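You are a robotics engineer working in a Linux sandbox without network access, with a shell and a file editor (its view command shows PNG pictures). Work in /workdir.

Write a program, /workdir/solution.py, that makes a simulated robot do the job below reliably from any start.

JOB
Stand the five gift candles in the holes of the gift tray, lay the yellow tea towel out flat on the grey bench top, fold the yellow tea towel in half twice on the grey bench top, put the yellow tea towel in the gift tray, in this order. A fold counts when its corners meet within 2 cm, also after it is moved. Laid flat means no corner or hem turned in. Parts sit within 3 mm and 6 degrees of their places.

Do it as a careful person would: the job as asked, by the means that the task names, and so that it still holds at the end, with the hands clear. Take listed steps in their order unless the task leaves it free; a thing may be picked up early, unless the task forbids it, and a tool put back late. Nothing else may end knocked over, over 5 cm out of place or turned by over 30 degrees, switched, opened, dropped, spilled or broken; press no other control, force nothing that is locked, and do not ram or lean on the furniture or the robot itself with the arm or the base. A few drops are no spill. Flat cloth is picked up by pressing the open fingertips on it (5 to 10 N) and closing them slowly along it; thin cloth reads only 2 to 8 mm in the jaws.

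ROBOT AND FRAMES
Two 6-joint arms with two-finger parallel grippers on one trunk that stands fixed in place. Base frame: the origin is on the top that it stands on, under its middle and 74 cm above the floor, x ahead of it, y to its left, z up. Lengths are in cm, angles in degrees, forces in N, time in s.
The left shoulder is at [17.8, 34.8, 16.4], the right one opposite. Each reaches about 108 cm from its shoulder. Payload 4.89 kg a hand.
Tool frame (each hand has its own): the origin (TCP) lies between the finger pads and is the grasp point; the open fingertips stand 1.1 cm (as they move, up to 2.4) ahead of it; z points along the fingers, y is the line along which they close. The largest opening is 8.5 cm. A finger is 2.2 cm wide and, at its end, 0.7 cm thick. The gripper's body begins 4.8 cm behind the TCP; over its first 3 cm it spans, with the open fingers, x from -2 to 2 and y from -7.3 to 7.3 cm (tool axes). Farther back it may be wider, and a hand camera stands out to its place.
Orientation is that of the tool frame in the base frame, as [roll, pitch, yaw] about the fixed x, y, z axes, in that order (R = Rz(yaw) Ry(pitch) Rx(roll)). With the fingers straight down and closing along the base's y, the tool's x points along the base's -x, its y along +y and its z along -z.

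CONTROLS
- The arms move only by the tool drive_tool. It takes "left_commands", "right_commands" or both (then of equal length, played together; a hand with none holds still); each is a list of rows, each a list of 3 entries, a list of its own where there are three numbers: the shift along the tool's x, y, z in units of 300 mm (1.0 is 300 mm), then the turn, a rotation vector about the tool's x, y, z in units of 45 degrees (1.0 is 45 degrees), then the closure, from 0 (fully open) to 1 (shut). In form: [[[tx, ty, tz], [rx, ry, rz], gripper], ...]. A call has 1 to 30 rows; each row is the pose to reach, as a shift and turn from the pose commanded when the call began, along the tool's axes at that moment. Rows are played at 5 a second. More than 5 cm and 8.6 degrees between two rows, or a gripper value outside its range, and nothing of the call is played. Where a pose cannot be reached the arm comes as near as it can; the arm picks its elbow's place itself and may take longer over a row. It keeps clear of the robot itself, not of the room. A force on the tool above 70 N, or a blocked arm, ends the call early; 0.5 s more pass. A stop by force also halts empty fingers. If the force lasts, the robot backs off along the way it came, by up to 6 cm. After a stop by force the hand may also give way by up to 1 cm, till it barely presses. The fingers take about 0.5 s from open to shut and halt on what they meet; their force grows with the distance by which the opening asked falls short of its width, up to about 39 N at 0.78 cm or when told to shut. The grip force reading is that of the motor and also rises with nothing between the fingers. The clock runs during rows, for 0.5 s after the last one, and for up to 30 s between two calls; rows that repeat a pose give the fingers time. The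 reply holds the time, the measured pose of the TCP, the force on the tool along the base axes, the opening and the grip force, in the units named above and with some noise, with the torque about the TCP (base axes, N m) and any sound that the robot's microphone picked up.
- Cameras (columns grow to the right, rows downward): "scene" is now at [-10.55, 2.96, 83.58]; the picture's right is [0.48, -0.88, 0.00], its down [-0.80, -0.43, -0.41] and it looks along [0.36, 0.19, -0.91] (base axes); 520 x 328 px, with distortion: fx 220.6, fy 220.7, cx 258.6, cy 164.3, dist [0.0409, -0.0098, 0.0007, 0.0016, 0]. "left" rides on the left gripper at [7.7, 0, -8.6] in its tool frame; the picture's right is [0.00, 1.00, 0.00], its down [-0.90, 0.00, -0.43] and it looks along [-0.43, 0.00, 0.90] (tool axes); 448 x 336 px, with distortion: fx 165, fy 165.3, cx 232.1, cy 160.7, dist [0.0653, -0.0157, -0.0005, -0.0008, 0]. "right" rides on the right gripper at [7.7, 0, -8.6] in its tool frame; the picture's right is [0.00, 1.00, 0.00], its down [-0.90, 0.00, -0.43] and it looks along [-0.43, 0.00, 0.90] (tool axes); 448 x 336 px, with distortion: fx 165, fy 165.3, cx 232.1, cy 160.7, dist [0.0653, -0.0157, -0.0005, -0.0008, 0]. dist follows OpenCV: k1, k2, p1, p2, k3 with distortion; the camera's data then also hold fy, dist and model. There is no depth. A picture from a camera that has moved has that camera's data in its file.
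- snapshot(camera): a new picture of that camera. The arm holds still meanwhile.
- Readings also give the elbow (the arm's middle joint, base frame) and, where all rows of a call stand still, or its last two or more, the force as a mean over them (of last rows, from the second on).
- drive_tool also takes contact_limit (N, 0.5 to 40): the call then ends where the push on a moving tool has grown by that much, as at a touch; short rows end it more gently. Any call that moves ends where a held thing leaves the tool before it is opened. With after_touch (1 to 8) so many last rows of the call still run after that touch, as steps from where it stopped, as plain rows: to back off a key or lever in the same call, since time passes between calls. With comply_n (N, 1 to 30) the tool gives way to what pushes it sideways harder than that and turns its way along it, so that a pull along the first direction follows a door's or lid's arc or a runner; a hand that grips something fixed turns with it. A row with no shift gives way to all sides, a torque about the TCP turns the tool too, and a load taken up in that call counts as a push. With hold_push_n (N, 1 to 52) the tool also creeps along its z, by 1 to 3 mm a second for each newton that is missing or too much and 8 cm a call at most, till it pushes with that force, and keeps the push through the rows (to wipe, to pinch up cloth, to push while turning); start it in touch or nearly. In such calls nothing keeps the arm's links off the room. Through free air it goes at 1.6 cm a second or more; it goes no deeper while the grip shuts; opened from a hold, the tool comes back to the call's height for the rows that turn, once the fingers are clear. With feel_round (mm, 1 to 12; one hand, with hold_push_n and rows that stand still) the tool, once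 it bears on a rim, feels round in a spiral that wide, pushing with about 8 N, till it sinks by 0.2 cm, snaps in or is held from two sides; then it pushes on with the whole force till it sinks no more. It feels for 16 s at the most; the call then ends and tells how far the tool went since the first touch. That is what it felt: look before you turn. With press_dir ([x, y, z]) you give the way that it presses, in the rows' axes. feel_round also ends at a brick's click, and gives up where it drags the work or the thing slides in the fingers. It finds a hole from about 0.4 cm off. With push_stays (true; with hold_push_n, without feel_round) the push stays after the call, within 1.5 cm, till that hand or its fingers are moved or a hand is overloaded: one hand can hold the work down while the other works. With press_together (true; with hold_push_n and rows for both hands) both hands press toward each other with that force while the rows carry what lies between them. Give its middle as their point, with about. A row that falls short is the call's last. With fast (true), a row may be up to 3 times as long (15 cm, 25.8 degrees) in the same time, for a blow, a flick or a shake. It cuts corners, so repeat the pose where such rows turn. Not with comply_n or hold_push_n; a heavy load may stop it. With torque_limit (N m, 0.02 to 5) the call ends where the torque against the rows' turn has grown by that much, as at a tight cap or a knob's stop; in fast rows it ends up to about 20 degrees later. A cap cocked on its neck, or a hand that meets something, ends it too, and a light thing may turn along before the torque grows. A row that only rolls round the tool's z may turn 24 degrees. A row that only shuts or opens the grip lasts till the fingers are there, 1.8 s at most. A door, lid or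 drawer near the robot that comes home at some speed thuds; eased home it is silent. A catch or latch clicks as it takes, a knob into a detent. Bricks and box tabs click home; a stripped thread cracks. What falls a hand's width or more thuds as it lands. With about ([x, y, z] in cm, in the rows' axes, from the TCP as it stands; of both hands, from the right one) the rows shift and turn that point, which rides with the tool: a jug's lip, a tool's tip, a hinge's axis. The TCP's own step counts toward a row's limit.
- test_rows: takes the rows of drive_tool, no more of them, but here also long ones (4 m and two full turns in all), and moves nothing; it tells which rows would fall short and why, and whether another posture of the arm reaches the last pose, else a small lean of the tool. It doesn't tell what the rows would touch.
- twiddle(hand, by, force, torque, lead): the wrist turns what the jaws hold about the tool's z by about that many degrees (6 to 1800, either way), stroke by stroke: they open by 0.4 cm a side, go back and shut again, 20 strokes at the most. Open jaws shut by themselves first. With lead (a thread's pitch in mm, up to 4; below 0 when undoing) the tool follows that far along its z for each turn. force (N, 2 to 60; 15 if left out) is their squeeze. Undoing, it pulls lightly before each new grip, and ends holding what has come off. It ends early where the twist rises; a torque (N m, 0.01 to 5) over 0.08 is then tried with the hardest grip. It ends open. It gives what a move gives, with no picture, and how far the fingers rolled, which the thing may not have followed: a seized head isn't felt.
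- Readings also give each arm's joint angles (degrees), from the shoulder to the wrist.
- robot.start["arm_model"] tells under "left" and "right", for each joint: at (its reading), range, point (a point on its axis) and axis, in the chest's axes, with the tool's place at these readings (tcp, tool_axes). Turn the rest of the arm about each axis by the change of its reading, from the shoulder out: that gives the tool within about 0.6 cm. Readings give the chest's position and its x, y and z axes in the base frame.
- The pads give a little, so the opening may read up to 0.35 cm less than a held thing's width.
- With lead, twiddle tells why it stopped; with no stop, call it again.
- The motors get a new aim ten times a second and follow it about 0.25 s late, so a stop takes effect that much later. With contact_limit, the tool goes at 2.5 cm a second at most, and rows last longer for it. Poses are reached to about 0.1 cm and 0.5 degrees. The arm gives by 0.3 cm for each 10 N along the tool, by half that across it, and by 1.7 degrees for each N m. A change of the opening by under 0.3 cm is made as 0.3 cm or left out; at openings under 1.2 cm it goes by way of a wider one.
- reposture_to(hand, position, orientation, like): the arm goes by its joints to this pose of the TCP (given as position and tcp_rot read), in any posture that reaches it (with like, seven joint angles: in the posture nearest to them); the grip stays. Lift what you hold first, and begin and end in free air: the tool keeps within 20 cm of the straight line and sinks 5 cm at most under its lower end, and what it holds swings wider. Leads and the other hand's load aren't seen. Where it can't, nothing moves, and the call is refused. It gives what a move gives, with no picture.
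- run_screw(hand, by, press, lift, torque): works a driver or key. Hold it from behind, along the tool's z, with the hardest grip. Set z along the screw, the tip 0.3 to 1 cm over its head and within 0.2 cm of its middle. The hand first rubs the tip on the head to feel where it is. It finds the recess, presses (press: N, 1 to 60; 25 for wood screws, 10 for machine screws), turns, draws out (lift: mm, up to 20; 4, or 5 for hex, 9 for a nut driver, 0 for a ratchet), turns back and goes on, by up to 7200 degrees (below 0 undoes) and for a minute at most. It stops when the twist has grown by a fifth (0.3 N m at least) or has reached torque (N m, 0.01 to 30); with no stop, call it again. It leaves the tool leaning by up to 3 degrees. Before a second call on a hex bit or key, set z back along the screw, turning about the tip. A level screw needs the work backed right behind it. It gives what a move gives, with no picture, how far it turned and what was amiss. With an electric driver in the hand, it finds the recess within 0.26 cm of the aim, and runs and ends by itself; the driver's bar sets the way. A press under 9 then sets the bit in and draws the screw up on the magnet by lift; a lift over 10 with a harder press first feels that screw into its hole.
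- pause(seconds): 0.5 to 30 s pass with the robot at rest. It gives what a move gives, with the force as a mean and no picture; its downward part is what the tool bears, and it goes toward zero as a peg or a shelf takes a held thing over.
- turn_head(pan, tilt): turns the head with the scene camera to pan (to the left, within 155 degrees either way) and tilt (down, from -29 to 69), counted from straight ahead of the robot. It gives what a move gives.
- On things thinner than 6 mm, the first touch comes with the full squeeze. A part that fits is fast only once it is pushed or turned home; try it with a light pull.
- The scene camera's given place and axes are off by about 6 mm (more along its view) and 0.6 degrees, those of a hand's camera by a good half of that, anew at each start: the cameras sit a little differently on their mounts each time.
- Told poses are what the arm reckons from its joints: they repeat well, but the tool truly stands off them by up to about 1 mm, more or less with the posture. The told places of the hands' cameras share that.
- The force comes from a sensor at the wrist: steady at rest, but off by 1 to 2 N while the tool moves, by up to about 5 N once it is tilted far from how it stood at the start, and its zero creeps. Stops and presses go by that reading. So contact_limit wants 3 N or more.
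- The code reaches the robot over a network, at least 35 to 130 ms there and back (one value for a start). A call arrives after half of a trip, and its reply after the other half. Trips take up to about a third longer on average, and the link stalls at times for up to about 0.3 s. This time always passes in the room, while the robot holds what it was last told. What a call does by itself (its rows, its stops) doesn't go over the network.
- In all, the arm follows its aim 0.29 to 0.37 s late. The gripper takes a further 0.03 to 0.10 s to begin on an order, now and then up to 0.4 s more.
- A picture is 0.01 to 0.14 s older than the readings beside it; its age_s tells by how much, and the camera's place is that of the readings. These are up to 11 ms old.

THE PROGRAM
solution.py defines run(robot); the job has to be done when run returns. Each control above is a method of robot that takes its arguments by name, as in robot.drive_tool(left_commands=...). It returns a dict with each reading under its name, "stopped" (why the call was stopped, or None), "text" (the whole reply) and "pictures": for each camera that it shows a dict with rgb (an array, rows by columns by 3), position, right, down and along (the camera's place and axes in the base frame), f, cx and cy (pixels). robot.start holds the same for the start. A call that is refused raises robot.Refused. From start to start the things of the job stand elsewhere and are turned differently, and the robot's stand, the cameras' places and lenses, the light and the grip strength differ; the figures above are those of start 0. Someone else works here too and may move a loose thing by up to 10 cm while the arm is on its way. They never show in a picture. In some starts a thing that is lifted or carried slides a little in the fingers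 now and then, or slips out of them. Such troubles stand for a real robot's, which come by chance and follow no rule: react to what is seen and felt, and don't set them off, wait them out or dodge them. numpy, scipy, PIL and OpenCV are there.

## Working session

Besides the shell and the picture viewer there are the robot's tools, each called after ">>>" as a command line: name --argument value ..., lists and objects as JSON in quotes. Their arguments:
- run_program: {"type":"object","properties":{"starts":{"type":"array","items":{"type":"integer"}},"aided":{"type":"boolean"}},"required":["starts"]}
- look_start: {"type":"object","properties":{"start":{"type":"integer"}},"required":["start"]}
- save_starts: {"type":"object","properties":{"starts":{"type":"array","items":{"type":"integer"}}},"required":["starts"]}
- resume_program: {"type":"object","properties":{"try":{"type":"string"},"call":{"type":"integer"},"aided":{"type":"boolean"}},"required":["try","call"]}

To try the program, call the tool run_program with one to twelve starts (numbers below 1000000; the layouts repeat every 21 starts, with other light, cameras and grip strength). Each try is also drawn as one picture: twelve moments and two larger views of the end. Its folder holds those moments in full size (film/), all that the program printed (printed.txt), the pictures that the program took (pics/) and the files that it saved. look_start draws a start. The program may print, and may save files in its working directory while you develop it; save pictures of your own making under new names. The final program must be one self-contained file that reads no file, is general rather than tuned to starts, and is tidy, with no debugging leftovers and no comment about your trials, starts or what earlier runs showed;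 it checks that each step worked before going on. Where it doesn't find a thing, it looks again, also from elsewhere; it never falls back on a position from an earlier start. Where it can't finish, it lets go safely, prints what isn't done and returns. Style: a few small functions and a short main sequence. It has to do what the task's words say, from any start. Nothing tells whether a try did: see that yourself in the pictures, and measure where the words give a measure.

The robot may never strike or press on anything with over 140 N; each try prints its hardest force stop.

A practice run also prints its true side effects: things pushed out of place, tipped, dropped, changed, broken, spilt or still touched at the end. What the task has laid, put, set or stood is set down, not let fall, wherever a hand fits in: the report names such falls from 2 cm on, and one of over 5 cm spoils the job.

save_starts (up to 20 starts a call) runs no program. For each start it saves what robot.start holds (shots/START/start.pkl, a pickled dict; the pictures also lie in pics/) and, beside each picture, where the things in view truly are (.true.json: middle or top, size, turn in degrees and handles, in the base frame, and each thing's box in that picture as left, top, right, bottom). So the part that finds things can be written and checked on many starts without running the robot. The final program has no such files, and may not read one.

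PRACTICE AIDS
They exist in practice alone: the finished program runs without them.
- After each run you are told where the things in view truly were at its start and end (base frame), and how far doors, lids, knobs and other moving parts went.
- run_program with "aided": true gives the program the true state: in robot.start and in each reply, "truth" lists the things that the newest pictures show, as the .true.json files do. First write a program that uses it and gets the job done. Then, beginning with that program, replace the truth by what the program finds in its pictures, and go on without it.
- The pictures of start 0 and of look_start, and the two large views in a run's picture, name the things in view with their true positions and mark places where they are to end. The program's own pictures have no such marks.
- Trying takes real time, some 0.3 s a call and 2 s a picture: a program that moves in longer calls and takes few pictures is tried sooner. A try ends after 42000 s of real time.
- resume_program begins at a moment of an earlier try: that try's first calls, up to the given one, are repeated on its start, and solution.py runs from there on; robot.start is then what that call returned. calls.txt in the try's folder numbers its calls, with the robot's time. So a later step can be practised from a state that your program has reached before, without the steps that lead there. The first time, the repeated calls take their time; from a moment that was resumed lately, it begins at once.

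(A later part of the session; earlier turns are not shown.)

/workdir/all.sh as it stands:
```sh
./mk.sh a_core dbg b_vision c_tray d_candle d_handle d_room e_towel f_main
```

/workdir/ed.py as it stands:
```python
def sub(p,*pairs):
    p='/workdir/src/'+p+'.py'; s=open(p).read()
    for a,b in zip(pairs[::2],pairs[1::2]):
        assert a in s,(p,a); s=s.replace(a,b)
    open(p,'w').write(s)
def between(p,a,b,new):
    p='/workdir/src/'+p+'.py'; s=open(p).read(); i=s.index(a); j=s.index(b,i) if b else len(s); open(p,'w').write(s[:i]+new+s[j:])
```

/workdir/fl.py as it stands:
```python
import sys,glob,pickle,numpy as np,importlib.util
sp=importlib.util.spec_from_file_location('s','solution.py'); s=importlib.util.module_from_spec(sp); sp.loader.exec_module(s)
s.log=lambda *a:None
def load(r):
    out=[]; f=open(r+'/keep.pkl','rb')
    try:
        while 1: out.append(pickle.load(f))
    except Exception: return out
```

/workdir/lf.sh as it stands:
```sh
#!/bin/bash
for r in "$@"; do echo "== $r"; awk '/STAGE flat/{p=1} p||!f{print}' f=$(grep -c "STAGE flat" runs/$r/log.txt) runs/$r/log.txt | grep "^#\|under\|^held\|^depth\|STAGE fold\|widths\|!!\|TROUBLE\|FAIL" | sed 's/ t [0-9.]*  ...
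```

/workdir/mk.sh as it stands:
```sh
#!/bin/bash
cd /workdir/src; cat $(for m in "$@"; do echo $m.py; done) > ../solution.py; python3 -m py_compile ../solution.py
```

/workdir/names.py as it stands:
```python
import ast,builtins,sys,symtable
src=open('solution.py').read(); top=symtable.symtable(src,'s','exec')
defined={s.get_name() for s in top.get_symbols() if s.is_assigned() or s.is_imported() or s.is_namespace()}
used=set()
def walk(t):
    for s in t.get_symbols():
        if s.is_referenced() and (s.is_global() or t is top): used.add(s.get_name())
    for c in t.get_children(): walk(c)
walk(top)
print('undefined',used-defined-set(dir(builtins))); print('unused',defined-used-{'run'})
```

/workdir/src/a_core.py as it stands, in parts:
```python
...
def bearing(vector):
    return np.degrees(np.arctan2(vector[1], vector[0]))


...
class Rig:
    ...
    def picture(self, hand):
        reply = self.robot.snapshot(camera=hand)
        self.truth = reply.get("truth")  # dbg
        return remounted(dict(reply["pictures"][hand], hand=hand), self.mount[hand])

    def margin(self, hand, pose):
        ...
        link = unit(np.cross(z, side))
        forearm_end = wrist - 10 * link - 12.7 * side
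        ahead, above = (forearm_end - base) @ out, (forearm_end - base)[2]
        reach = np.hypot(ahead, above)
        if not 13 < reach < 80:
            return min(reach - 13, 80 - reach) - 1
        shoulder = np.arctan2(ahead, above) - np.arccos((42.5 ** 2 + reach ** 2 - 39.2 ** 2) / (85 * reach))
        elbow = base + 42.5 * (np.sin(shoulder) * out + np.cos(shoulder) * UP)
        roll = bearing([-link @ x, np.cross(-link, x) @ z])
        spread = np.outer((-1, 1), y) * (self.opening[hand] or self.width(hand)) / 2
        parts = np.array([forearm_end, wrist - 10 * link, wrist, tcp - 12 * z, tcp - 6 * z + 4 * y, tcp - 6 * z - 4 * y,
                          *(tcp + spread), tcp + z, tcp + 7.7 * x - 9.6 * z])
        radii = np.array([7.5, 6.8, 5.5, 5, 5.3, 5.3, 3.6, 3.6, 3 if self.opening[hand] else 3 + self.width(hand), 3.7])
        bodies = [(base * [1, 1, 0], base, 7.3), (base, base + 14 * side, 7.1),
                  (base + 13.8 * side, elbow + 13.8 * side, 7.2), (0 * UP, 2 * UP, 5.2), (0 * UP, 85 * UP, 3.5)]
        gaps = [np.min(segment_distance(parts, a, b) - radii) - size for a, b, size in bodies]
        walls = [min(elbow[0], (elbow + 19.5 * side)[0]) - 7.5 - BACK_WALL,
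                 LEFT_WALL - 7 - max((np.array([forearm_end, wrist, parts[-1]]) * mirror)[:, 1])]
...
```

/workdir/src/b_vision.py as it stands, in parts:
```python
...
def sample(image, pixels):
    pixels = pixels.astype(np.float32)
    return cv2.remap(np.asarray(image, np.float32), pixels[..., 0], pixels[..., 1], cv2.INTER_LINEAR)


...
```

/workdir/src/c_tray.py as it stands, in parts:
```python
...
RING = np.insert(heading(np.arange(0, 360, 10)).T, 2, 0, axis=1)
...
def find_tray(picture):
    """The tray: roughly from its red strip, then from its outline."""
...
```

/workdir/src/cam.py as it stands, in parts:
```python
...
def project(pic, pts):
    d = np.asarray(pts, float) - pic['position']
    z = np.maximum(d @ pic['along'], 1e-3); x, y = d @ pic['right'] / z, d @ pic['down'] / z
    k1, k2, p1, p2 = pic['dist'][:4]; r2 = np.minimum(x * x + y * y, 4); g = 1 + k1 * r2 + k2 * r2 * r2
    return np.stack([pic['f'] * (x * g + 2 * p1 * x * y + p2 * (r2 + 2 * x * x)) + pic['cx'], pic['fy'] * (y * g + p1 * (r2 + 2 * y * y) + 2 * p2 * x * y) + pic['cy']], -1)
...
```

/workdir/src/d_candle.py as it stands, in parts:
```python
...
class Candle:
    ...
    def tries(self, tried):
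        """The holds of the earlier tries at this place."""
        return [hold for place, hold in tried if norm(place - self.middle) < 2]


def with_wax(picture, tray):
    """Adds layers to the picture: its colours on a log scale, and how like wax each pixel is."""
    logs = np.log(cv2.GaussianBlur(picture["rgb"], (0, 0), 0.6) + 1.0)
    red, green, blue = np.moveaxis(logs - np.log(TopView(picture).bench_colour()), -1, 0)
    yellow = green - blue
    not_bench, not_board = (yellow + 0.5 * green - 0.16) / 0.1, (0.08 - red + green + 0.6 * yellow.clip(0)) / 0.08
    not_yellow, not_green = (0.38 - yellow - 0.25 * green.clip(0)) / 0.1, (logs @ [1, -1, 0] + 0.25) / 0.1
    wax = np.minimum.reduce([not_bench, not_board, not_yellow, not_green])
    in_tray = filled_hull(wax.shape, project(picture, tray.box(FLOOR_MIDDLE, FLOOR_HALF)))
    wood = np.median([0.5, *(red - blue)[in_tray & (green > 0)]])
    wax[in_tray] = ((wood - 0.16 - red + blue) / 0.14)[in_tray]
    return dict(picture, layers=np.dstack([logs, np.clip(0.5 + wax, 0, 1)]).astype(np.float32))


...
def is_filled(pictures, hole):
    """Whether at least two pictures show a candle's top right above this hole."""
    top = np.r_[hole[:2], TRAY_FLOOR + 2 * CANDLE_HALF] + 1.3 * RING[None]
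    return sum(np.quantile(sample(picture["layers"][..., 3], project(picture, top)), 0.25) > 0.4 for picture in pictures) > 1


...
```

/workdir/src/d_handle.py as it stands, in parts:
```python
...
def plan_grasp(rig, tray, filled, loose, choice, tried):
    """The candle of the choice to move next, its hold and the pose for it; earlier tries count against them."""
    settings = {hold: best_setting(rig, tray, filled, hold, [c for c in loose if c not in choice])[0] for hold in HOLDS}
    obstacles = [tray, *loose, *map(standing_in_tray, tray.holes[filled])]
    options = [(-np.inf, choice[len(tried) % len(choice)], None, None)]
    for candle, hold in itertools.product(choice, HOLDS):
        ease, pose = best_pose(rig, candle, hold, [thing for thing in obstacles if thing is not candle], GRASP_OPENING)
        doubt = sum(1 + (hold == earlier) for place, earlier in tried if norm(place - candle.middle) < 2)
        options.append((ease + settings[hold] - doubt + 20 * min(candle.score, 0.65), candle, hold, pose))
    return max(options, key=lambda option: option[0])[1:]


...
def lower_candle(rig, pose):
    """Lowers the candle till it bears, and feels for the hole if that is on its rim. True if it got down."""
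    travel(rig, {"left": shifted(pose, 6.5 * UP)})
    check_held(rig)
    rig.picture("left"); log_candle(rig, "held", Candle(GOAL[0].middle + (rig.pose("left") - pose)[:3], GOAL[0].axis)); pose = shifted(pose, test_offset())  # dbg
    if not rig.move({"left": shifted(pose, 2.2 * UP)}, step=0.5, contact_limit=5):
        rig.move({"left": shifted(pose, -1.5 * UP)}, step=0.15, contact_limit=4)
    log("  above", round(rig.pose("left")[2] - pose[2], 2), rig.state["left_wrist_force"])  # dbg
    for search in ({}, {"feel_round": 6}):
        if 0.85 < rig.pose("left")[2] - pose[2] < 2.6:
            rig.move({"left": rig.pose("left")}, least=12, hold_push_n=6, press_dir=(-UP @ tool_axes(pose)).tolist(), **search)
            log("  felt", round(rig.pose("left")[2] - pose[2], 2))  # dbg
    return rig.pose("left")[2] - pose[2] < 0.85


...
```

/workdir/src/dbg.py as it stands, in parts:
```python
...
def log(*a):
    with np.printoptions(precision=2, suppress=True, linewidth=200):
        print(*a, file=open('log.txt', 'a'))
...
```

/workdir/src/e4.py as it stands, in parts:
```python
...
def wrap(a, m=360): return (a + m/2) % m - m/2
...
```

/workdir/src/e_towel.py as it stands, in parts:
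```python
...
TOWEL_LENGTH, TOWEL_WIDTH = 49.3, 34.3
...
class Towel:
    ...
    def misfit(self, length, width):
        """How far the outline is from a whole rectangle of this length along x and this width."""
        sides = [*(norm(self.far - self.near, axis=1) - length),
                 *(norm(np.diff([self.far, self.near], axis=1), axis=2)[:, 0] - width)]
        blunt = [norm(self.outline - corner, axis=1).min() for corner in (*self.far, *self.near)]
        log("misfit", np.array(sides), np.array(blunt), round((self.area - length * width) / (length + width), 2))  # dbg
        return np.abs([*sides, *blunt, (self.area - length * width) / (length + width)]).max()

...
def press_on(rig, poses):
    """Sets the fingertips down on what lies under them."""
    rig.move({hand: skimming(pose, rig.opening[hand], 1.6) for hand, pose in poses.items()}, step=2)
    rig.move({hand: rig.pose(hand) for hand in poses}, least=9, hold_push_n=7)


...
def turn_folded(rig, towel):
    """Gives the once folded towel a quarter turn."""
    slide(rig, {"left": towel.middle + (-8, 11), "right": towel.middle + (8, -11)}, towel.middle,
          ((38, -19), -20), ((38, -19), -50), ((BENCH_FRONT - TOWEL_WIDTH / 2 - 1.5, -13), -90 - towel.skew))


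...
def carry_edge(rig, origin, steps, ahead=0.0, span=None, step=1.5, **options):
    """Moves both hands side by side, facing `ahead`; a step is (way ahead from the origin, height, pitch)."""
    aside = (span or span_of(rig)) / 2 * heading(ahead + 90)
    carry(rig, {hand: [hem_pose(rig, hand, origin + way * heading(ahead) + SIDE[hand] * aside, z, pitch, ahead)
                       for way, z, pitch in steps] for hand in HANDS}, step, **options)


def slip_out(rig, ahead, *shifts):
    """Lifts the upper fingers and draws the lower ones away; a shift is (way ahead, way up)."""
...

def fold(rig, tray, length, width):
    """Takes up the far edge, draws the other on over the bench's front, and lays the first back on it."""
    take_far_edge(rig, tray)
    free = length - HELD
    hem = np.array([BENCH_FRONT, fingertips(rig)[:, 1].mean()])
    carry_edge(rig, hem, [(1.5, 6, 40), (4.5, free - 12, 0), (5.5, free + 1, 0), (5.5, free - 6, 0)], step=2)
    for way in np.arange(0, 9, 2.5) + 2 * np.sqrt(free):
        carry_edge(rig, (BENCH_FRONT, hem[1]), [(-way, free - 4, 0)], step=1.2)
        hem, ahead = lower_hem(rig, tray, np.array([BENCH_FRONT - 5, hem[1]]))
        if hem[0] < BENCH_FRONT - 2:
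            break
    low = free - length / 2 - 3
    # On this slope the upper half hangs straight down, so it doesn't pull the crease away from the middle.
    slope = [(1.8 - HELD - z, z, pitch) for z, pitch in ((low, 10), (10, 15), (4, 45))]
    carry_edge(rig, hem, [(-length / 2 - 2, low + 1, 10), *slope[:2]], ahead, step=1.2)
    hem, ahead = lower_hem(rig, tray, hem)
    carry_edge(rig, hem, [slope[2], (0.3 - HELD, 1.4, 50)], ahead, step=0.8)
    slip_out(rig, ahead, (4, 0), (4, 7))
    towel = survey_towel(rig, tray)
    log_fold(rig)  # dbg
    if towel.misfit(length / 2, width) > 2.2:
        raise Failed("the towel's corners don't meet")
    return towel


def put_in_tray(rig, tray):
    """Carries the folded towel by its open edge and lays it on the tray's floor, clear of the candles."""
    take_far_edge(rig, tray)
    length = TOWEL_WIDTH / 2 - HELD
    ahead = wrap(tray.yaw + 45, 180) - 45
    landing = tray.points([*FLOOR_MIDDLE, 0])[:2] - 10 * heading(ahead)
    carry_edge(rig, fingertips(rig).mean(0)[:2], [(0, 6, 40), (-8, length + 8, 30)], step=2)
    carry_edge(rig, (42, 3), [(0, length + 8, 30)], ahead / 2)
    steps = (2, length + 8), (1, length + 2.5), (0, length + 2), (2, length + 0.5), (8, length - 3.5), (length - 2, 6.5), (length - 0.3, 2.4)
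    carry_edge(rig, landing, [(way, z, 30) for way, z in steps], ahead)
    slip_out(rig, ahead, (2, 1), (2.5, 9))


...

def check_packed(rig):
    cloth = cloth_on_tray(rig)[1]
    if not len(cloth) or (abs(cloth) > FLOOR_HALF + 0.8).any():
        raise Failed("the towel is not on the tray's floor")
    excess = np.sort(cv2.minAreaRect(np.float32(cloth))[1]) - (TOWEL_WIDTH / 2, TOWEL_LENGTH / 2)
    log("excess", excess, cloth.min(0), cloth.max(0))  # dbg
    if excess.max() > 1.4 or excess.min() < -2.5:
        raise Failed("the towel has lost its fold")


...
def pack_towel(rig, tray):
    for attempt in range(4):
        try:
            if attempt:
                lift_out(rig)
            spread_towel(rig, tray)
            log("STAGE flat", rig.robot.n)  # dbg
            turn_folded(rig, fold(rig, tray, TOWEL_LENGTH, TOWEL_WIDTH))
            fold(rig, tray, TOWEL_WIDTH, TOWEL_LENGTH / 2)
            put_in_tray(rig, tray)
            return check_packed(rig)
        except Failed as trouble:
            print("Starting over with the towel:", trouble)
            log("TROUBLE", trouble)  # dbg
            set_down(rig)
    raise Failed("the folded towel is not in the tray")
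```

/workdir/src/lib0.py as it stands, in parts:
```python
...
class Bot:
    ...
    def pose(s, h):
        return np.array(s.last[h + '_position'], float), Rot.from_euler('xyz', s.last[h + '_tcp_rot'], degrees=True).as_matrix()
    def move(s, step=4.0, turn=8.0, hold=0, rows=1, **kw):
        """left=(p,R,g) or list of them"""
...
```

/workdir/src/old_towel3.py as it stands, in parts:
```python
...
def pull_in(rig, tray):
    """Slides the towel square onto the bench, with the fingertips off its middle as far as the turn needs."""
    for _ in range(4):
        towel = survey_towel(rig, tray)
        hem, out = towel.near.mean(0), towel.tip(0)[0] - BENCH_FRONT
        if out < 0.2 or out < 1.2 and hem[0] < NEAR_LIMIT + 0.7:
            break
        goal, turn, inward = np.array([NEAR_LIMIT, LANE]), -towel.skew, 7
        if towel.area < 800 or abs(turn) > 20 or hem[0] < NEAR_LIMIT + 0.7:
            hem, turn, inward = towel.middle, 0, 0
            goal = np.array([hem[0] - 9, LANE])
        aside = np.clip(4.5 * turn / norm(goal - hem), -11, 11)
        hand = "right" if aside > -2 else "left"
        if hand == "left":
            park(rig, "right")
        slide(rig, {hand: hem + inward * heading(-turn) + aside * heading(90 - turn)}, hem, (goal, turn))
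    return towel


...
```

```bash
cd /workdir && PYTHONPATH=/workdir python3 - <<'EOF'
from ed import *
sub('e_towel','''    rig.move({hand: rig.pose(hand) for hand in poses}, least=9, hold_push_n=7)
''','''    for _ in range(4):
        before = {hand: rig.pose(hand) for hand in poses}
        rig.move(before, least=8, hold_push_n=7)
        if all(pose[2] - rig.pose(hand)[2] < 0.2 for hand, pose in before.items()):
            return
''')
sub('d_candle','''    wax[in_tray] = ((wood - 0.16 - red + blue) / 0.14)[in_tray]
''','''    wax[in_tray] = ((wood - 0.16 - red + blue) / 0.14)[in_tray]
    wax = np.maximum(wax, (picture["rgb"].min(-1) - 240.0) / 15)    # overexposed wax has lost its colour
''')
sub('d_handle','< 2.6:','< 3:','return rig.pose("left")[2] - pose[2] < 0.85','return rig.pose("left")[2] - pose[2] < 1.25',
'''        doubt = sum(1 + (hold == earlier) for place, earlier in tried if norm(place - candle.middle) < 2)
''','''        doubt = sum(1 + 2 * (earlier in (hold, (-hold[0], hold[1]))) for earlier in candle.tries(tried))
''')
sub('a_core','''        roll = bearing([-link @ x, np.cross(-link, x) @ z])
''','''        turned = bearing(out) - mirror[1] * pose[5]
        roll = turned + wrap(bearing([-link @ x, np.cross(-link, x) @ z]) - turned)
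''')
EOF
sh all.sh; for s in 146 143 137; do ./lf.sh 058_start$s | grep -v "^slip\|^under\|^depth\|^low\|^widths" | awk '/^carry/{c=$0; next} /^survey/{if(c){print c; c=""; print; next} if(!n++)print; next} /^STAGE/{if(c)print c; c=""} {print}' | cut -c1-100; done
```

```text
== 058_start146
survey 431 5.9,1.8,0.1 | 5.7,-32.8,0.1 | 55.4,-32.7,0.1 | 55.1,1.1,1.3 ^1.3
shut 445 8.1,1.5,0.1 | 8.0,-32.9,0.1 | 57.1,-32.7,2.5 | 56.4,0.6,2.0 ^2.5
carry 457 52.4,-0.5,0.1 | 49.1,-34.8,0.1 | 49.1,-34.0,2.5 | 51.3,-0.7,1.8 ^2.5
survey 466 52.4,-0.5,0.1 | 49.1,-34.9,0.1 | 49.4,-34.0,0.2 | 51.5,-0.5,1.0 ^1.4
STAGE fold 466 [1.  1.3] 1.4 [38.7,-16.4,0.2]
shut 489 57.0,-25.1,2.3 | 22.8,-25.4,0.1 | 23.7,-25.6,0.2 | 57.1,-24.1,2.5 ^2.5
carry 500 51.2,-25.0,2.4 | 51.4,-25.6,0.2 | 50.7,-25.6,0.1 | 51.3,-24.0,2.6 ^2.6
survey 509 51.7,-25.1,0.8 | 51.3,-25.6,0.3 | 50.7,-25.6,0.1 | 51.6,-24.3,1.3 ^1.8
STAGE fold 509 [0.6 0.8 0.9 1.3 1.7 2. ] 1.8 [43.1,-13.3,0.4]
shut 526 57.0,-25.0,2.5 | 56.7,-25.3,2.1 | 55.9,-25.5,1.6 | 57.0,-24.1,2.6 ^2.7
carry 532 25.1,10.7,4.0 | 24.5,10.8,3.5 | 24.3,11.2,2.7 | 26.0,10.8,4.0 ^4.0
STAGE fold 541 [0.6 0.7 1.2 1.3 1.9 2.1] 2.1 [36.6,17.8,0.9]
== 058_start143
survey 396 6.2,1.4,0.8 | 6.0,-33.0,0.2 | 55.5,-33.6,0.4 | 55.6,-0.1,0.6 ^0.8
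shut 410 8.1,0.7,0.8 | 8.7,-33.5,0.3 | 56.9,-33.5,2.4 | 56.9,-0.2,2.2 ^2.4
carry 422 50.0,1.0,0.1 | 49.4,-33.4,0.8 | 49.5,-33.0,2.5 | 49.9,0.6,2.3 ^2.5
survey 431 50.0,1.0,0.1 | 49.4,-33.4,0.7 | 49.8,-33.2,0.7 | 50.1,0.4,0.6 ^1.2
STAGE fold 431 [0.4 0.8] 1.2 [37.9,-15.9,0.2]
shut 454 57.0,-24.9,2.3 | 23.0,-25.8,0.7 | 23.2,-26.1,0.7 | 56.8,-24.8,2.3 ^2.3
carry 465 51.0,-25.5,2.4 | 51.2,-26.0,0.3 | 51.2,-26.2,0.1 | 50.9,-25.4,2.4 ^2.4
survey 474 51.5,-25.8,0.3 | 51.1,-26.0,0.3 | 51.2,-26.1,0.1 | 50.9,-25.6,1.2 ^1.7
STAGE fold 474 [0.2 0.4 0.5 1.  1.1 1.2] 1.7 [43.7,-13.5,0.4]
shut 491 57.3,-25.6,2.6 | 56.9,-25.8,2.2 | 56.8,-26.0,2.1 | 56.7,-25.4,2.4 ^2.9
carry 497 22.2,10.8,4.2 | 21.7,10.9,3.7 | 21.5,10.9,3.6 | 22.3,11.2,3.7 ^4.2
STAGE fold 506 [0.3 0.3 0.6 1.7 1.7 1.9] 2.2 [33.6,17.3,0.9]
== 058_start137
survey 343 55.5,1.7,0.1 | 55.3,-32.5,0.1 | 6.4,-32.9,1.3 | 5.9,1.3,0.1 ^1.3
shut 357 56.0,1.8,1.8 | 56.6,-32.1,2.2 | 8.3,-34.0,1.3 | 6.7,0.0,0.1 ^2.2
carry 373 47.2,-0.8,1.6 | 46.8,-34.4,2.2 | 47.8,-35.2,0.2 | 48.6,-1.0,0.1 ^2.2
survey 382 47.4,-0.8,0.3 | 47.0,-34.5,0.5 | 47.9,-35.1,0.1 | 48.6,-1.0,0.1 ^1.8
STAGE fold 382 [1.2 1.2] 1.8 [35.8,-17.6,0.2]
shut 405 57.0,-22.0,2.4 | 23.3,-24.4,0.3 | 22.9,-25.5,0.2 | 56.8,-23.5,2.2 ^2.4
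carry 416 51.3,-24.5,2.5 | 51.5,-24.5,0.2 | 52.1,-25.9,0.5 | 51.0,-26.0,2.2 ^4.3
survey 425 51.2,-24.9,0.6 | 51.5,-24.5,0.1 | 52.1,-25.9,0.1 | 51.3,-26.2,0.5 ^4.0
STAGE fold 425 [0.7 0.9 1.3 1.4 1.5 1.8] 4.0 [44.0,-13.1,0.5]
shut 442 56.4,-24.6,2.2 | 56.5,-24.1,2.0 | 57.2,-25.4,2.5 | 56.6,-25.8,2.2 ^3.8
carry 448 40.0,10.0,3.5 | 40.2,10.4,3.4 | 40.5,9.1,4.1 | 40.1,8.7,3.5 ^4.6
STAGE fold 457 [0.8 1.1 1.2 1.3 1.5 1.7] 4.4 [32.9,20.6,1.0]
```

```bash
cd /workdir && cat > ly.py <<'EOF'
import glob,re,sys,numpy as np
np.set_printoptions(precision=1,suppress=True,linewidth=200,sign=' ')
C=lambda l:np.array(eval(re.search(r'(\[\[.*\]\])',l)[1]))
R=[]
for pat in sys.argv[1:]:
  for r in sorted(glob.glob('runs/'+pat)):
    L=[l for l in open(r+'/log.txt').read().split('STAGE flat')[-1].split('\n')]
    F=[i for i,l in enumerate(L) if l.startswith('STAGE fold')]
    if len(F)!=3: continue
    prev=lambda i,t:next(l for l in L[i::-1] if l.startswith(t))
    h1,h2=(C(prev(i,'# carry'))[:,2]>1.2 for i in F[:2])
    if h1.sum()!=2 or h2.sum()!=2: continue
    order=[np.flatnonzero((h1==a)&(h2==b))[0] for a,b in((0,0),(1,0),(1,1),(0,1))]   # bottom to top
    row=[]
    for i,t in((F[1],'# survey'),(F[2],'# slip_out')):
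        c=C(prev(i,t))[order]; mid=np.array(eval(L[i][L[i].rindex('['):])); d=c.mean(0)[:2]-mid[:2]
        a=np.arctan2(d[1],d[0])+np.arctan2(24.6,17.1); ax=np.array([[np.cos(a),np.sin(a),0],[np.sin(a),-np.cos(a),0],[0,0,1]])
        row.append((c-c[0])[1:]@ax.T)
    R.append(row); print(r[5:8],r[14:],*row[0],'|',*row[1])
print('median',*np.median(R,0).reshape(-1,3)); print('mean  ',*np.mean(R,0).reshape(-1,3))
EOF
python3 ly.py '058*'; python3 ly.py '044*' | tail -2
```

```text
058 127 [-0.7 -0.2 -0.2] [-0.1 -0.8  0.4] [-0.3 -0.2  0.1] | [-0.7 -0.  -0.2] [-0.8 -0.8  0.4] [-0.4 -0.2  0.1]
058 130 [-0.1 -0.4 -0.2] [-0.1 -0.5  0.3] [ 0.3 -0.4  0.1] | [-0.   0.1 -0.2] [-0.8 -0.5  0.3] [-0.1 -0.3  0.1]
058 135 [-0.4  0.  -0.2] [-0.1 -0.8  0.4] [-0.  -0.5  0.1] | [-0.4  0.2 -0.1] [-0.9 -0.5  0.6] [-0.5 -0.3  0.2]
058 136 [-0.2 -0.7 -0.1] [-0.6 -0.   0.3] [ 0.1 -0.4  0.2] | [-0.1 -0.4 -0.2] [-1.3  0.3  0.2] [-0.4 -0.2  0.1]
058 137 [-0.7 -1.4  0. ] [-1.  -0.9  0.5] [-0.8  0.3  0.4] | [-0.8 -1.1 -0.1] [-1.4 -0.8  0.4] [-1.   0.3  0.4]
058 138 [-0.1 -2.   0. ] [-2.4 -0.   0.5] [-1.8  0.9  0.3] | [-0.6 -1.4  0. ] [-19.6  -7.7   2.6] [-1.9  1.6  0.4]
058 140 [-0.6  0.3  0. ] [-0.  -0.3  0.6] [ 0.1  0.1  0.3] | [-0.6  0.4  0. ] [-0.5 -0.4  0.6] [-0.  -0.2  0.4]
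058 143 [ 0.1  0.1 -0.2] [-0.2 -0.4  0.9] [ 0.4 -0.2  0. ] | [ 0.1  0.2 -0.2] [-1.3 -0.4  1. ] [ 0.1 -0.3  0.1]
058 144 [-0.2 -0.5 -0.2] [ 0.3 -0.4  0.4] [ 0.3 -0.4  0.2] | [-0.2 -0.  -0.2] [-0.4 -0.3  0.4] [-0.1 -0.4  0.3]
058 146 [-0.6  0.  -0.2] [ 0.3 -1.3  1. ] [ 0.4 -0.5  0.5] | [-0.6  0.1 -0.1] [-0.2 -1.5  1.2] [ 0.2 -0.6  0.4]
median [-0.3 -0.3 -0.2] [-0.1 -0.5  0.4] [ 0.1 -0.3  0.2] [-0.5  0.  -0.2] [-0.9 -0.5  0.5] [-0.2 -0.3  0.3]
mean   [-0.3 -0.5 -0.1] [-0.4 -0.5  0.5] [-0.1 -0.1  0.2] [-0.4 -0.2 -0.1] [-2.7 -1.3  0.8] [-0.4 -0.1  0.3]
median [-0.6  0.1 -0.1] [-0.2 -0.1  0.4] [-0.1 -0.1  0.2] [-0.7  0.3 -0.1] [-0.5  0.   0.4] [-0.2  0.   0.2]
mean   [-0.8  0.  -0.1] [-0.1 -0.1  0.6] [-0.2  0.   0.2] [-0.9  0.2 -0.1] [-0.5 -0.   0.6] [-0.3  0.1  0.2]
```

```bash
cd /workdir && for s in 143 136 130; do ./lf.sh 058_start$s | grep -v "^depth" | tail -7 | cut -c1-100; done; ./lf.sh 044_start113 | grep -v "^depth" | tail -6 | cut -c1-100; python3 - <<'EOF'
import glob,cv2,numpy as np
ims=[]
for s in (143,136):
    r=f'runs/058_start{s}'
    fs=sorted((f for f in glob.glob(r+'/pics/*_right.png')),key=lambda f:int(f.split('/')[-1].split('_')[0]))[-4:]
    ims.append(np.hstack([cv2.resize(cv2.imread(f)[110:260,130:330],(320,240),interpolation=cv2.INTER_CUBIC) for f in fs]))
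cv2.imwrite('v/a.png',np.vstack(ims))
EOF
```

```text
widths [0.39,0.52]
carry 494 34.2,-5.9,25.3 | 33.9,-6.1,24.8 | 33.8,-6.2,24.7 | 34.0,-5.6,24.8 ^25.3
carry 497 22.2,10.8,4.2 | 21.7,10.9,3.7 | 21.5,10.9,3.6 | 22.3,11.2,3.7 ^4.2
slip_out 499 22.4,10.9,4.5 | 21.9,11.1,4.1 | 21.7,11.1,4.0 | 22.5,11.9,4.4 ^4.6
slip_out 501 21.9,8.9,0.9 | 21.6,9.0,0.8 | 21.4,8.9,0.6 | 22.0,10.3,1.8 ^2.2
slip_out 503 21.9,8.9,0.9 | 21.6,9.0,0.8 | 21.4,8.9,0.6 | 22.0,10.3,1.8 ^2.2
STAGE fold 506 [0.3 0.3 0.6 1.7 1.7 1.9] 2.2 [33.6,17.3,0.9]
widths [0.39,0.51]
carry 415 42.6,-9.0,24.8 | 42.6,-8.7,24.9 | 42.3,-9.2,24.5 | 42.6,-8.4,24.5 ^25.0
carry 418 37.3,8.9,3.4 | 37.3,9.2,3.6 | 36.9,8.7,3.1 | 37.2,9.5,3.2 ^3.7
slip_out 420 36.8,9.1,4.1 | 36.6,9.4,4.1 | 36.4,8.8,3.7 | 36.8,9.6,3.7 ^4.5
slip_out 422 39.0,8.8,0.8 | 38.6,9.0,0.9 | 37.7,8.5,1.0 | 38.9,9.2,0.6 ^2.2
slip_out 424 39.0,8.8,0.8 | 38.6,9.0,0.9 | 37.7,8.5,1.0 | 38.9,9.2,0.6 ^2.2
STAGE fold 427 [0.5 0.5 0.5 1.  1.3 1.4] 2.2 [30.4,20.7,0.9]
widths [0.43,0.43]
carry 368 34.2,-5.8,24.9 | 34.5,-5.6,25.1 | 34.4,-5.4,24.9 | 34.3,-5.7,24.6 ^25.1
carry 371 22.1,11.1,3.6 | 22.5,11.0,3.9 | 22.6,11.2,3.6 | 22.2,11.1,3.4 ^3.9
slip_out 373 22.3,11.4,4.1 | 22.6,11.5,4.3 | 22.7,11.8,4.1 | 22.4,11.3,3.8 ^4.3
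slip_out 375 21.9,9.4,0.8 | 22.2,9.5,0.9 | 22.4,10.2,1.1 | 21.8,9.4,0.6 ^2.2
slip_out 377 21.9,9.4,0.8 | 22.2,9.5,0.9 | 22.4,10.2,1.1 | 21.8,9.4,0.6 ^2.2
STAGE fold 380 [0.2 0.3 0.5 0.8 1.  1.1] 2.2 [33.8,17.8,0.8]
carry 410 43.2,-9.2,24.4 | 43.2,-9.0,24.6 | 43.1,-9.1,24.6 | 43.2,-9.2,24.1 ^25.0
carry 413 38.8,8.7,3.7 | 38.8,8.9,3.9 | 38.6,8.9,3.8 | 38.7,8.7,3.3 ^4.1
slip_out 415 38.9,9.0,4.2 | 38.5,9.1,4.6 | 38.3,9.1,4.7 | 38.9,9.0,3.8 ^4.7
slip_out 417 40.0,9.1,3.8 | 39.9,9.2,4.0 | 39.6,9.1,4.0 | 39.9,9.1,3.4 ^4.0
slip_out 419 41.0,8.6,0.8 | 40.8,8.6,0.9 | 40.4,8.5,1.1 | 40.8,8.5,0.6 ^2.1
STAGE fold 422 [0.2 0.3 0.3 0.5 0.6 0.7] 2.1 [32.6,20.4,0.8]
```

View /workdir/v/a.png

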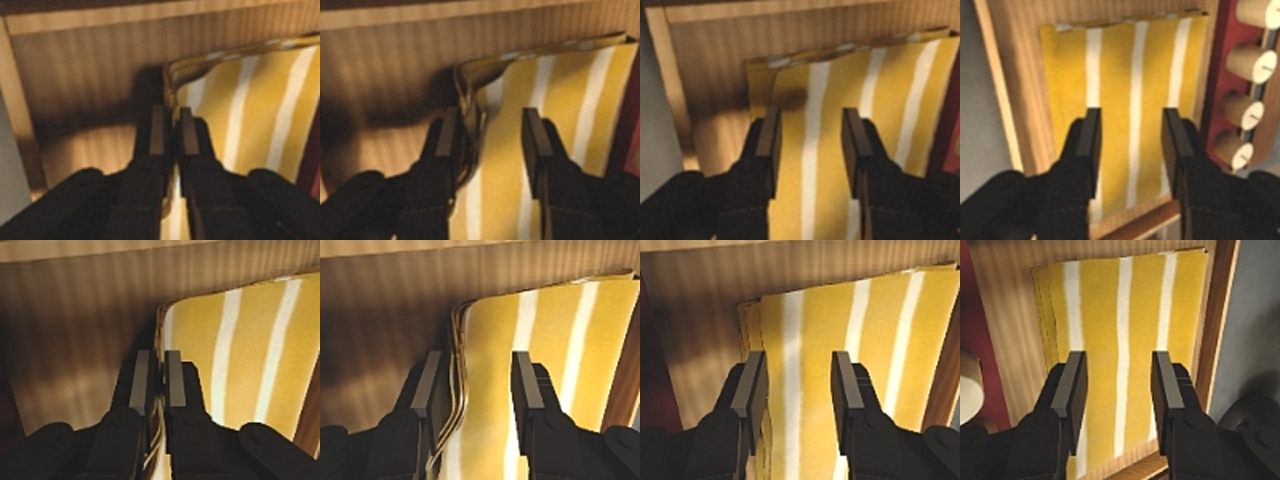

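```bash
cd /workdir && for r in runs/058*; do echo "${r:14} $(grep '^excess' $r/log.txt | tail -1) $(grep '^tray' $r/log.txt | sed -n 2p | sed 's/.*\] \([-0-9.]*\) \[.*/\1/')"; done; for r in runs/058* runs/044*; do awk -v r=${r:14} '/^STAGE fold/{f=$0; sub(/\] .*/,"",f); n=split(f,a,/[ \[]+/); getline; if($1=="misfit"){gsub(/[\[\]]/," "); m=0; for(i=2;i<=NF;i++){v=$i<0?-$i:$i; if(v>m)m=v}; printf "%s:%s/%s ", r,a[n],m}}' $r/log.txt; done
```

```text
127 excess [0.35 0.46] [ -9.7  -13.31] [ 7.82 12.04] -89.5
130 excess [-0.35  0.55] [ -7.83 -12.57] [ 8.98 12.63] 89.7
133 excess [0.06 0.55] [ -7.63 -12.4 ] [ 9.7  12.96] 117.5
135 excess [-0.15  0.35] [ -9.   -12.45] [ 7.99 12.61] 0.1
136 excess [0.23 0.36] [ -9.4  -12.53] [ 8.01 12.5 ] 0.1
137 excess [0.7  0.16] [-10.39 -13.32] [ 8.54 12.63] 0.1
138 excess [1.22 0.96] [ -7.82 -12.78] [10.6  12.82] 89.8
140 excess [0.29 0.49] [ -7.47 -12.64] [10.15 12.36] 89.8
141  
143 excess [-0.15  0.35] [ -8.1 -12.4] [ 8.9 12.6] 89.9
144 excess [0.05 0.55] [ -7.63 -12.61] [ 9.65 12.67] 89.9
146 excess [0.65 0.47] [ -7.75 -12.53] [10.05 12.65] 90.2
127:0.8/0.92 127:/0.56 130:0.5/0.89 130:0.6/0.75 133:0.3/0.91 133:/0.46 135:0.7/0.91 135:/0.57 136:0.5/0.88 136:0.9/0.58 137:1.2/1.5 137:1.8/0.6 138:/1.15 138:3.4/1.11 140:0.4/1.09 140:/0.73 143:0.8/0.55 143:1.2/0.56 144:0.7/0.7 144:0.8/0.63 146:1.3/0.77 146:/0.54 105:0.7/0.92 105:0.9/0.67 107:/1.4 107:3.3/1.18 107:1.1/0.7 107:1.5/0.75 108:0.5/0.53 108:/0.76 110:0.9/1.11 110:1.6/0.74 111:0.8/0.71 111:1.2/0.74 113:0.6/0.56 113:0.5/0.57 115:2.4/1.11 115:2.2/0.55 118:0.8/0.91 118:0.8/0.65 120:1.4/1.13 120:1.1/0.73 121:0.8/0.89 121:0.8/0.57 123:0.8/0.64 123:/0.8 124:1.7/1.12 124:2.9/0.77 
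```

```bash
cd /workdir && for k in 1 2 3; do for r in runs/058*; do awk '/STAGE flat/{p=1} p' $r/log.txt | grep "^widths" | sed -n ${k}p; done | sed 's/widths//' | tr -d '\n'; echo; done; for r in runs/058*; do awk '/STAGE flat/{exit} {print}' $r/log.txt | grep "^widths"; done | sed 's/widths//' | tr -d '\n'; echo;  for r in runs/058*; do echo -n "${r:14} "; grep "^spread\|^misfit\|STAGE flat" $r/log.txt | awk '/STAGE/{exit} /^spread/{printf "%s%s ", $2, substr($3,1,1)}'; echo; done; grep -h "!!" runs/058*/log.txt | sed 's/[-0-9.]\+/N/g; s/  */ /g' | cut -c1-90 | sort | uniq -c | sort -rn | head
```

```text
 [0.19, 0.19] [0.17, 0.17] [0.14, 0.14] [0.21, 0.21] [0.15, 0.15] [0.16, 0.16] [0.2, 0.2] [0.2, 0.17] [0.21, 0.21] [0.15, 0.15] [0.16, 0.16]
 [0.23, 0.27] [0.29, 0.29] [0.29, 0.25] [0.27, 0.27] [0.24, 0.24] [0.2, 0.28] [0.16, 0.24] [0.25, 0.28] [0.23, 0.23] [0.24, 0.24] [0.26, 0.26]
 [0.42, 0.42] [0.43, 0.43] [0.4, 0.4] [0.44, 0.44] [0.39, 0.51] [0.32, 0.4] [0.36, 0.2] [0.39, 0.39] [0.39, 0.52] [0.48, 0.44] [0.48, 0.48]
 [0.15, 0.15] [0.15, 0.19] [0.17, 0.17] [0.17, 0.21] [0.15, 0.21] [0.2, 0.16] [0.16, 0.16] [0.21, 0.16] [0.2, 0.2] [0.19, 0.16]
127 416c 1215l 997c 1308l 1015c 1692l 1551l 
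130 445l 1681l 
133 472l 964c 
135 396c 1699l 
136 468l 1569l 
137 360c 593c 1032c 
138 462c 857c 1382l 987c 1713l 1632l 
140 364c 362c 363c 832c 1176l 1023c 
141 
143 417c 779c 1046c 1110c 1600l 
144 393l 593l 820c 1577l 
146 423c 1385l 984c 1438l 1047c 1698l 
     38  !! margin right N [ N N N N N N ]
     26  !! margin right N [ N N N N N N]
     20  !! the left tool went since the first touch: [N, N, N]
     10  !! stopped in row N (left hand): it sank and bears again, or is held from two sides; the 
      6  !! left hand out of reach, approached as far as the arm can: row N (row N: the arm would 
      5  !! margin left N [ N N N N N N]
      2  !! stopped in row N (left hand): the held thing left the tool; the commanded pose is now 
      2  !! margin left N [N N N N N N]
      2  !! margin left N [ N N N N N N ]
      2  !! left hand out of reach, approached as far as the arm can: row N (row N: joint N at its
```

```bash
cd /workdir && PYTHONPATH=/workdir python3 - <<'EOF'
from ed import *
sub('e_towel','''    steps = (2, length + 8), (1, length + 2.5), (0, length + 2), (2, length + 0.5), (8, length - 3.5), (length - 2, 6.5), (length - 0.3, 2.4)
    carry_edge(rig, landing, [(way, z, 30) for way, z in steps], ahead)
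    slip_out(rig, ahead, (2, 1), (2.5, 9))
''','''    touch_down = (2, length + 8), (1, length + 2.5), (0, length + 2), (0.7, length + 0.3)
    lay_taut = (6.7, length - 3.7), (length - 2.7, 6.5), (length + 0.3, 2.4)
    carry_edge(rig, landing, [(way, z, 30) for way, z in touch_down + lay_taut], ahead)
    slip_out(rig, ahead, (2, 1.3), (2.5, 9))
''','def fold(rig, tray, length, width):','def fold(rig, tray, length, width, within):',
'towel.misfit(length / 2, width) > 2.2','towel.misfit(length / 2, width) > within',
'''            turn_folded(rig, fold(rig, tray, TOWEL_LENGTH, TOWEL_WIDTH))
            fold(rig, tray, TOWEL_WIDTH, TOWEL_LENGTH / 2)
''','''            turn_folded(rig, fold(rig, tray, TOWEL_LENGTH, TOWEL_WIDTH, within + 0.6))
            fold(rig, tray, TOWEL_WIDTH, TOWEL_LENGTH / 2, within)
''','''    for attempt in range(4):
        try:
            if attempt:''','''    for attempt, within in enumerate((1, 1.1, 1.3, 1.6)):
        try:
            if attempt:''','return check_packed(rig)','return check_packed(rig, within + 0.1)','def check_packed(rig):','def check_packed(rig, within):','excess.max() > 1.4','excess.max() > within')
sub('y2','TOWEL_WIDTH))','TOWEL_WIDTH, 1.6))','/ 2)','/ 2, 1)','check_packed(rig)','check_packed(rig, 1.1)')
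EOF
sh all.sh; python3 names.py; python3 - <<'EOF'
from fl import *
import cv2
bad=tot=0; vals={0:[],1:[]}
for r in sorted(glob.glob('runs/058*'))+sorted(glob.glob('runs/044*')):
    for k in load(r)[:14]:
        ps=k['pictures']
        if ps[0]['position'][2]<40: continue
        T=[np.array(t['centre']) for t in k['truth'] if t['name']=='gift candle' and 'centre' in t]
        tray=s.find_tray(ps[0]); W=[s.with_wax(p,tray) for p in ps]
        for h in tray.holes:
            true=any(np.linalg.norm(c[:2]-h[:2])<1 for c in T); seen=s.is_filled(W,h); tot+=1
            top=np.r_[h[:2],5.7]+1.3*s.RING[None]
            v=np.sort([np.quantile(s.sample(p['layers'][...,3],s.project(p,top)),0.25) for p in W])[1]
            vals[int(seen)].append(round(float(v),2))
            if true and not seen: print('missed',r,k['n'],v)
            if seen and not true and len(T)==5: print('false',r,k['n'],v)
print(tot,sorted(vals[0])[-8:],sorted(vals[1])[:8])
ims=[]
for st,n in((133,281),(144,356),(137,340),(146,428)):
    r=f'runs/058_start{st}'; L=open(r+'/log.txt').read().split('STAGE flat')[0]
    ims.append(cv2.imread(sorted(glob.glob(r+'/d*_survey.png'))[L.count('# survey call')-1]))
cv2.imwrite('v/a.png',np.hstack(ims))
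EOF
```

```text
undefined set()
unused set()
780 [0.0, 0.0, 0.0, 0.0, 0.0, 0.0, 0.0, 0.0] [0.87, 0.87, 0.93, 0.94, 0.94, 0.95, 0.97, 0.98]
```

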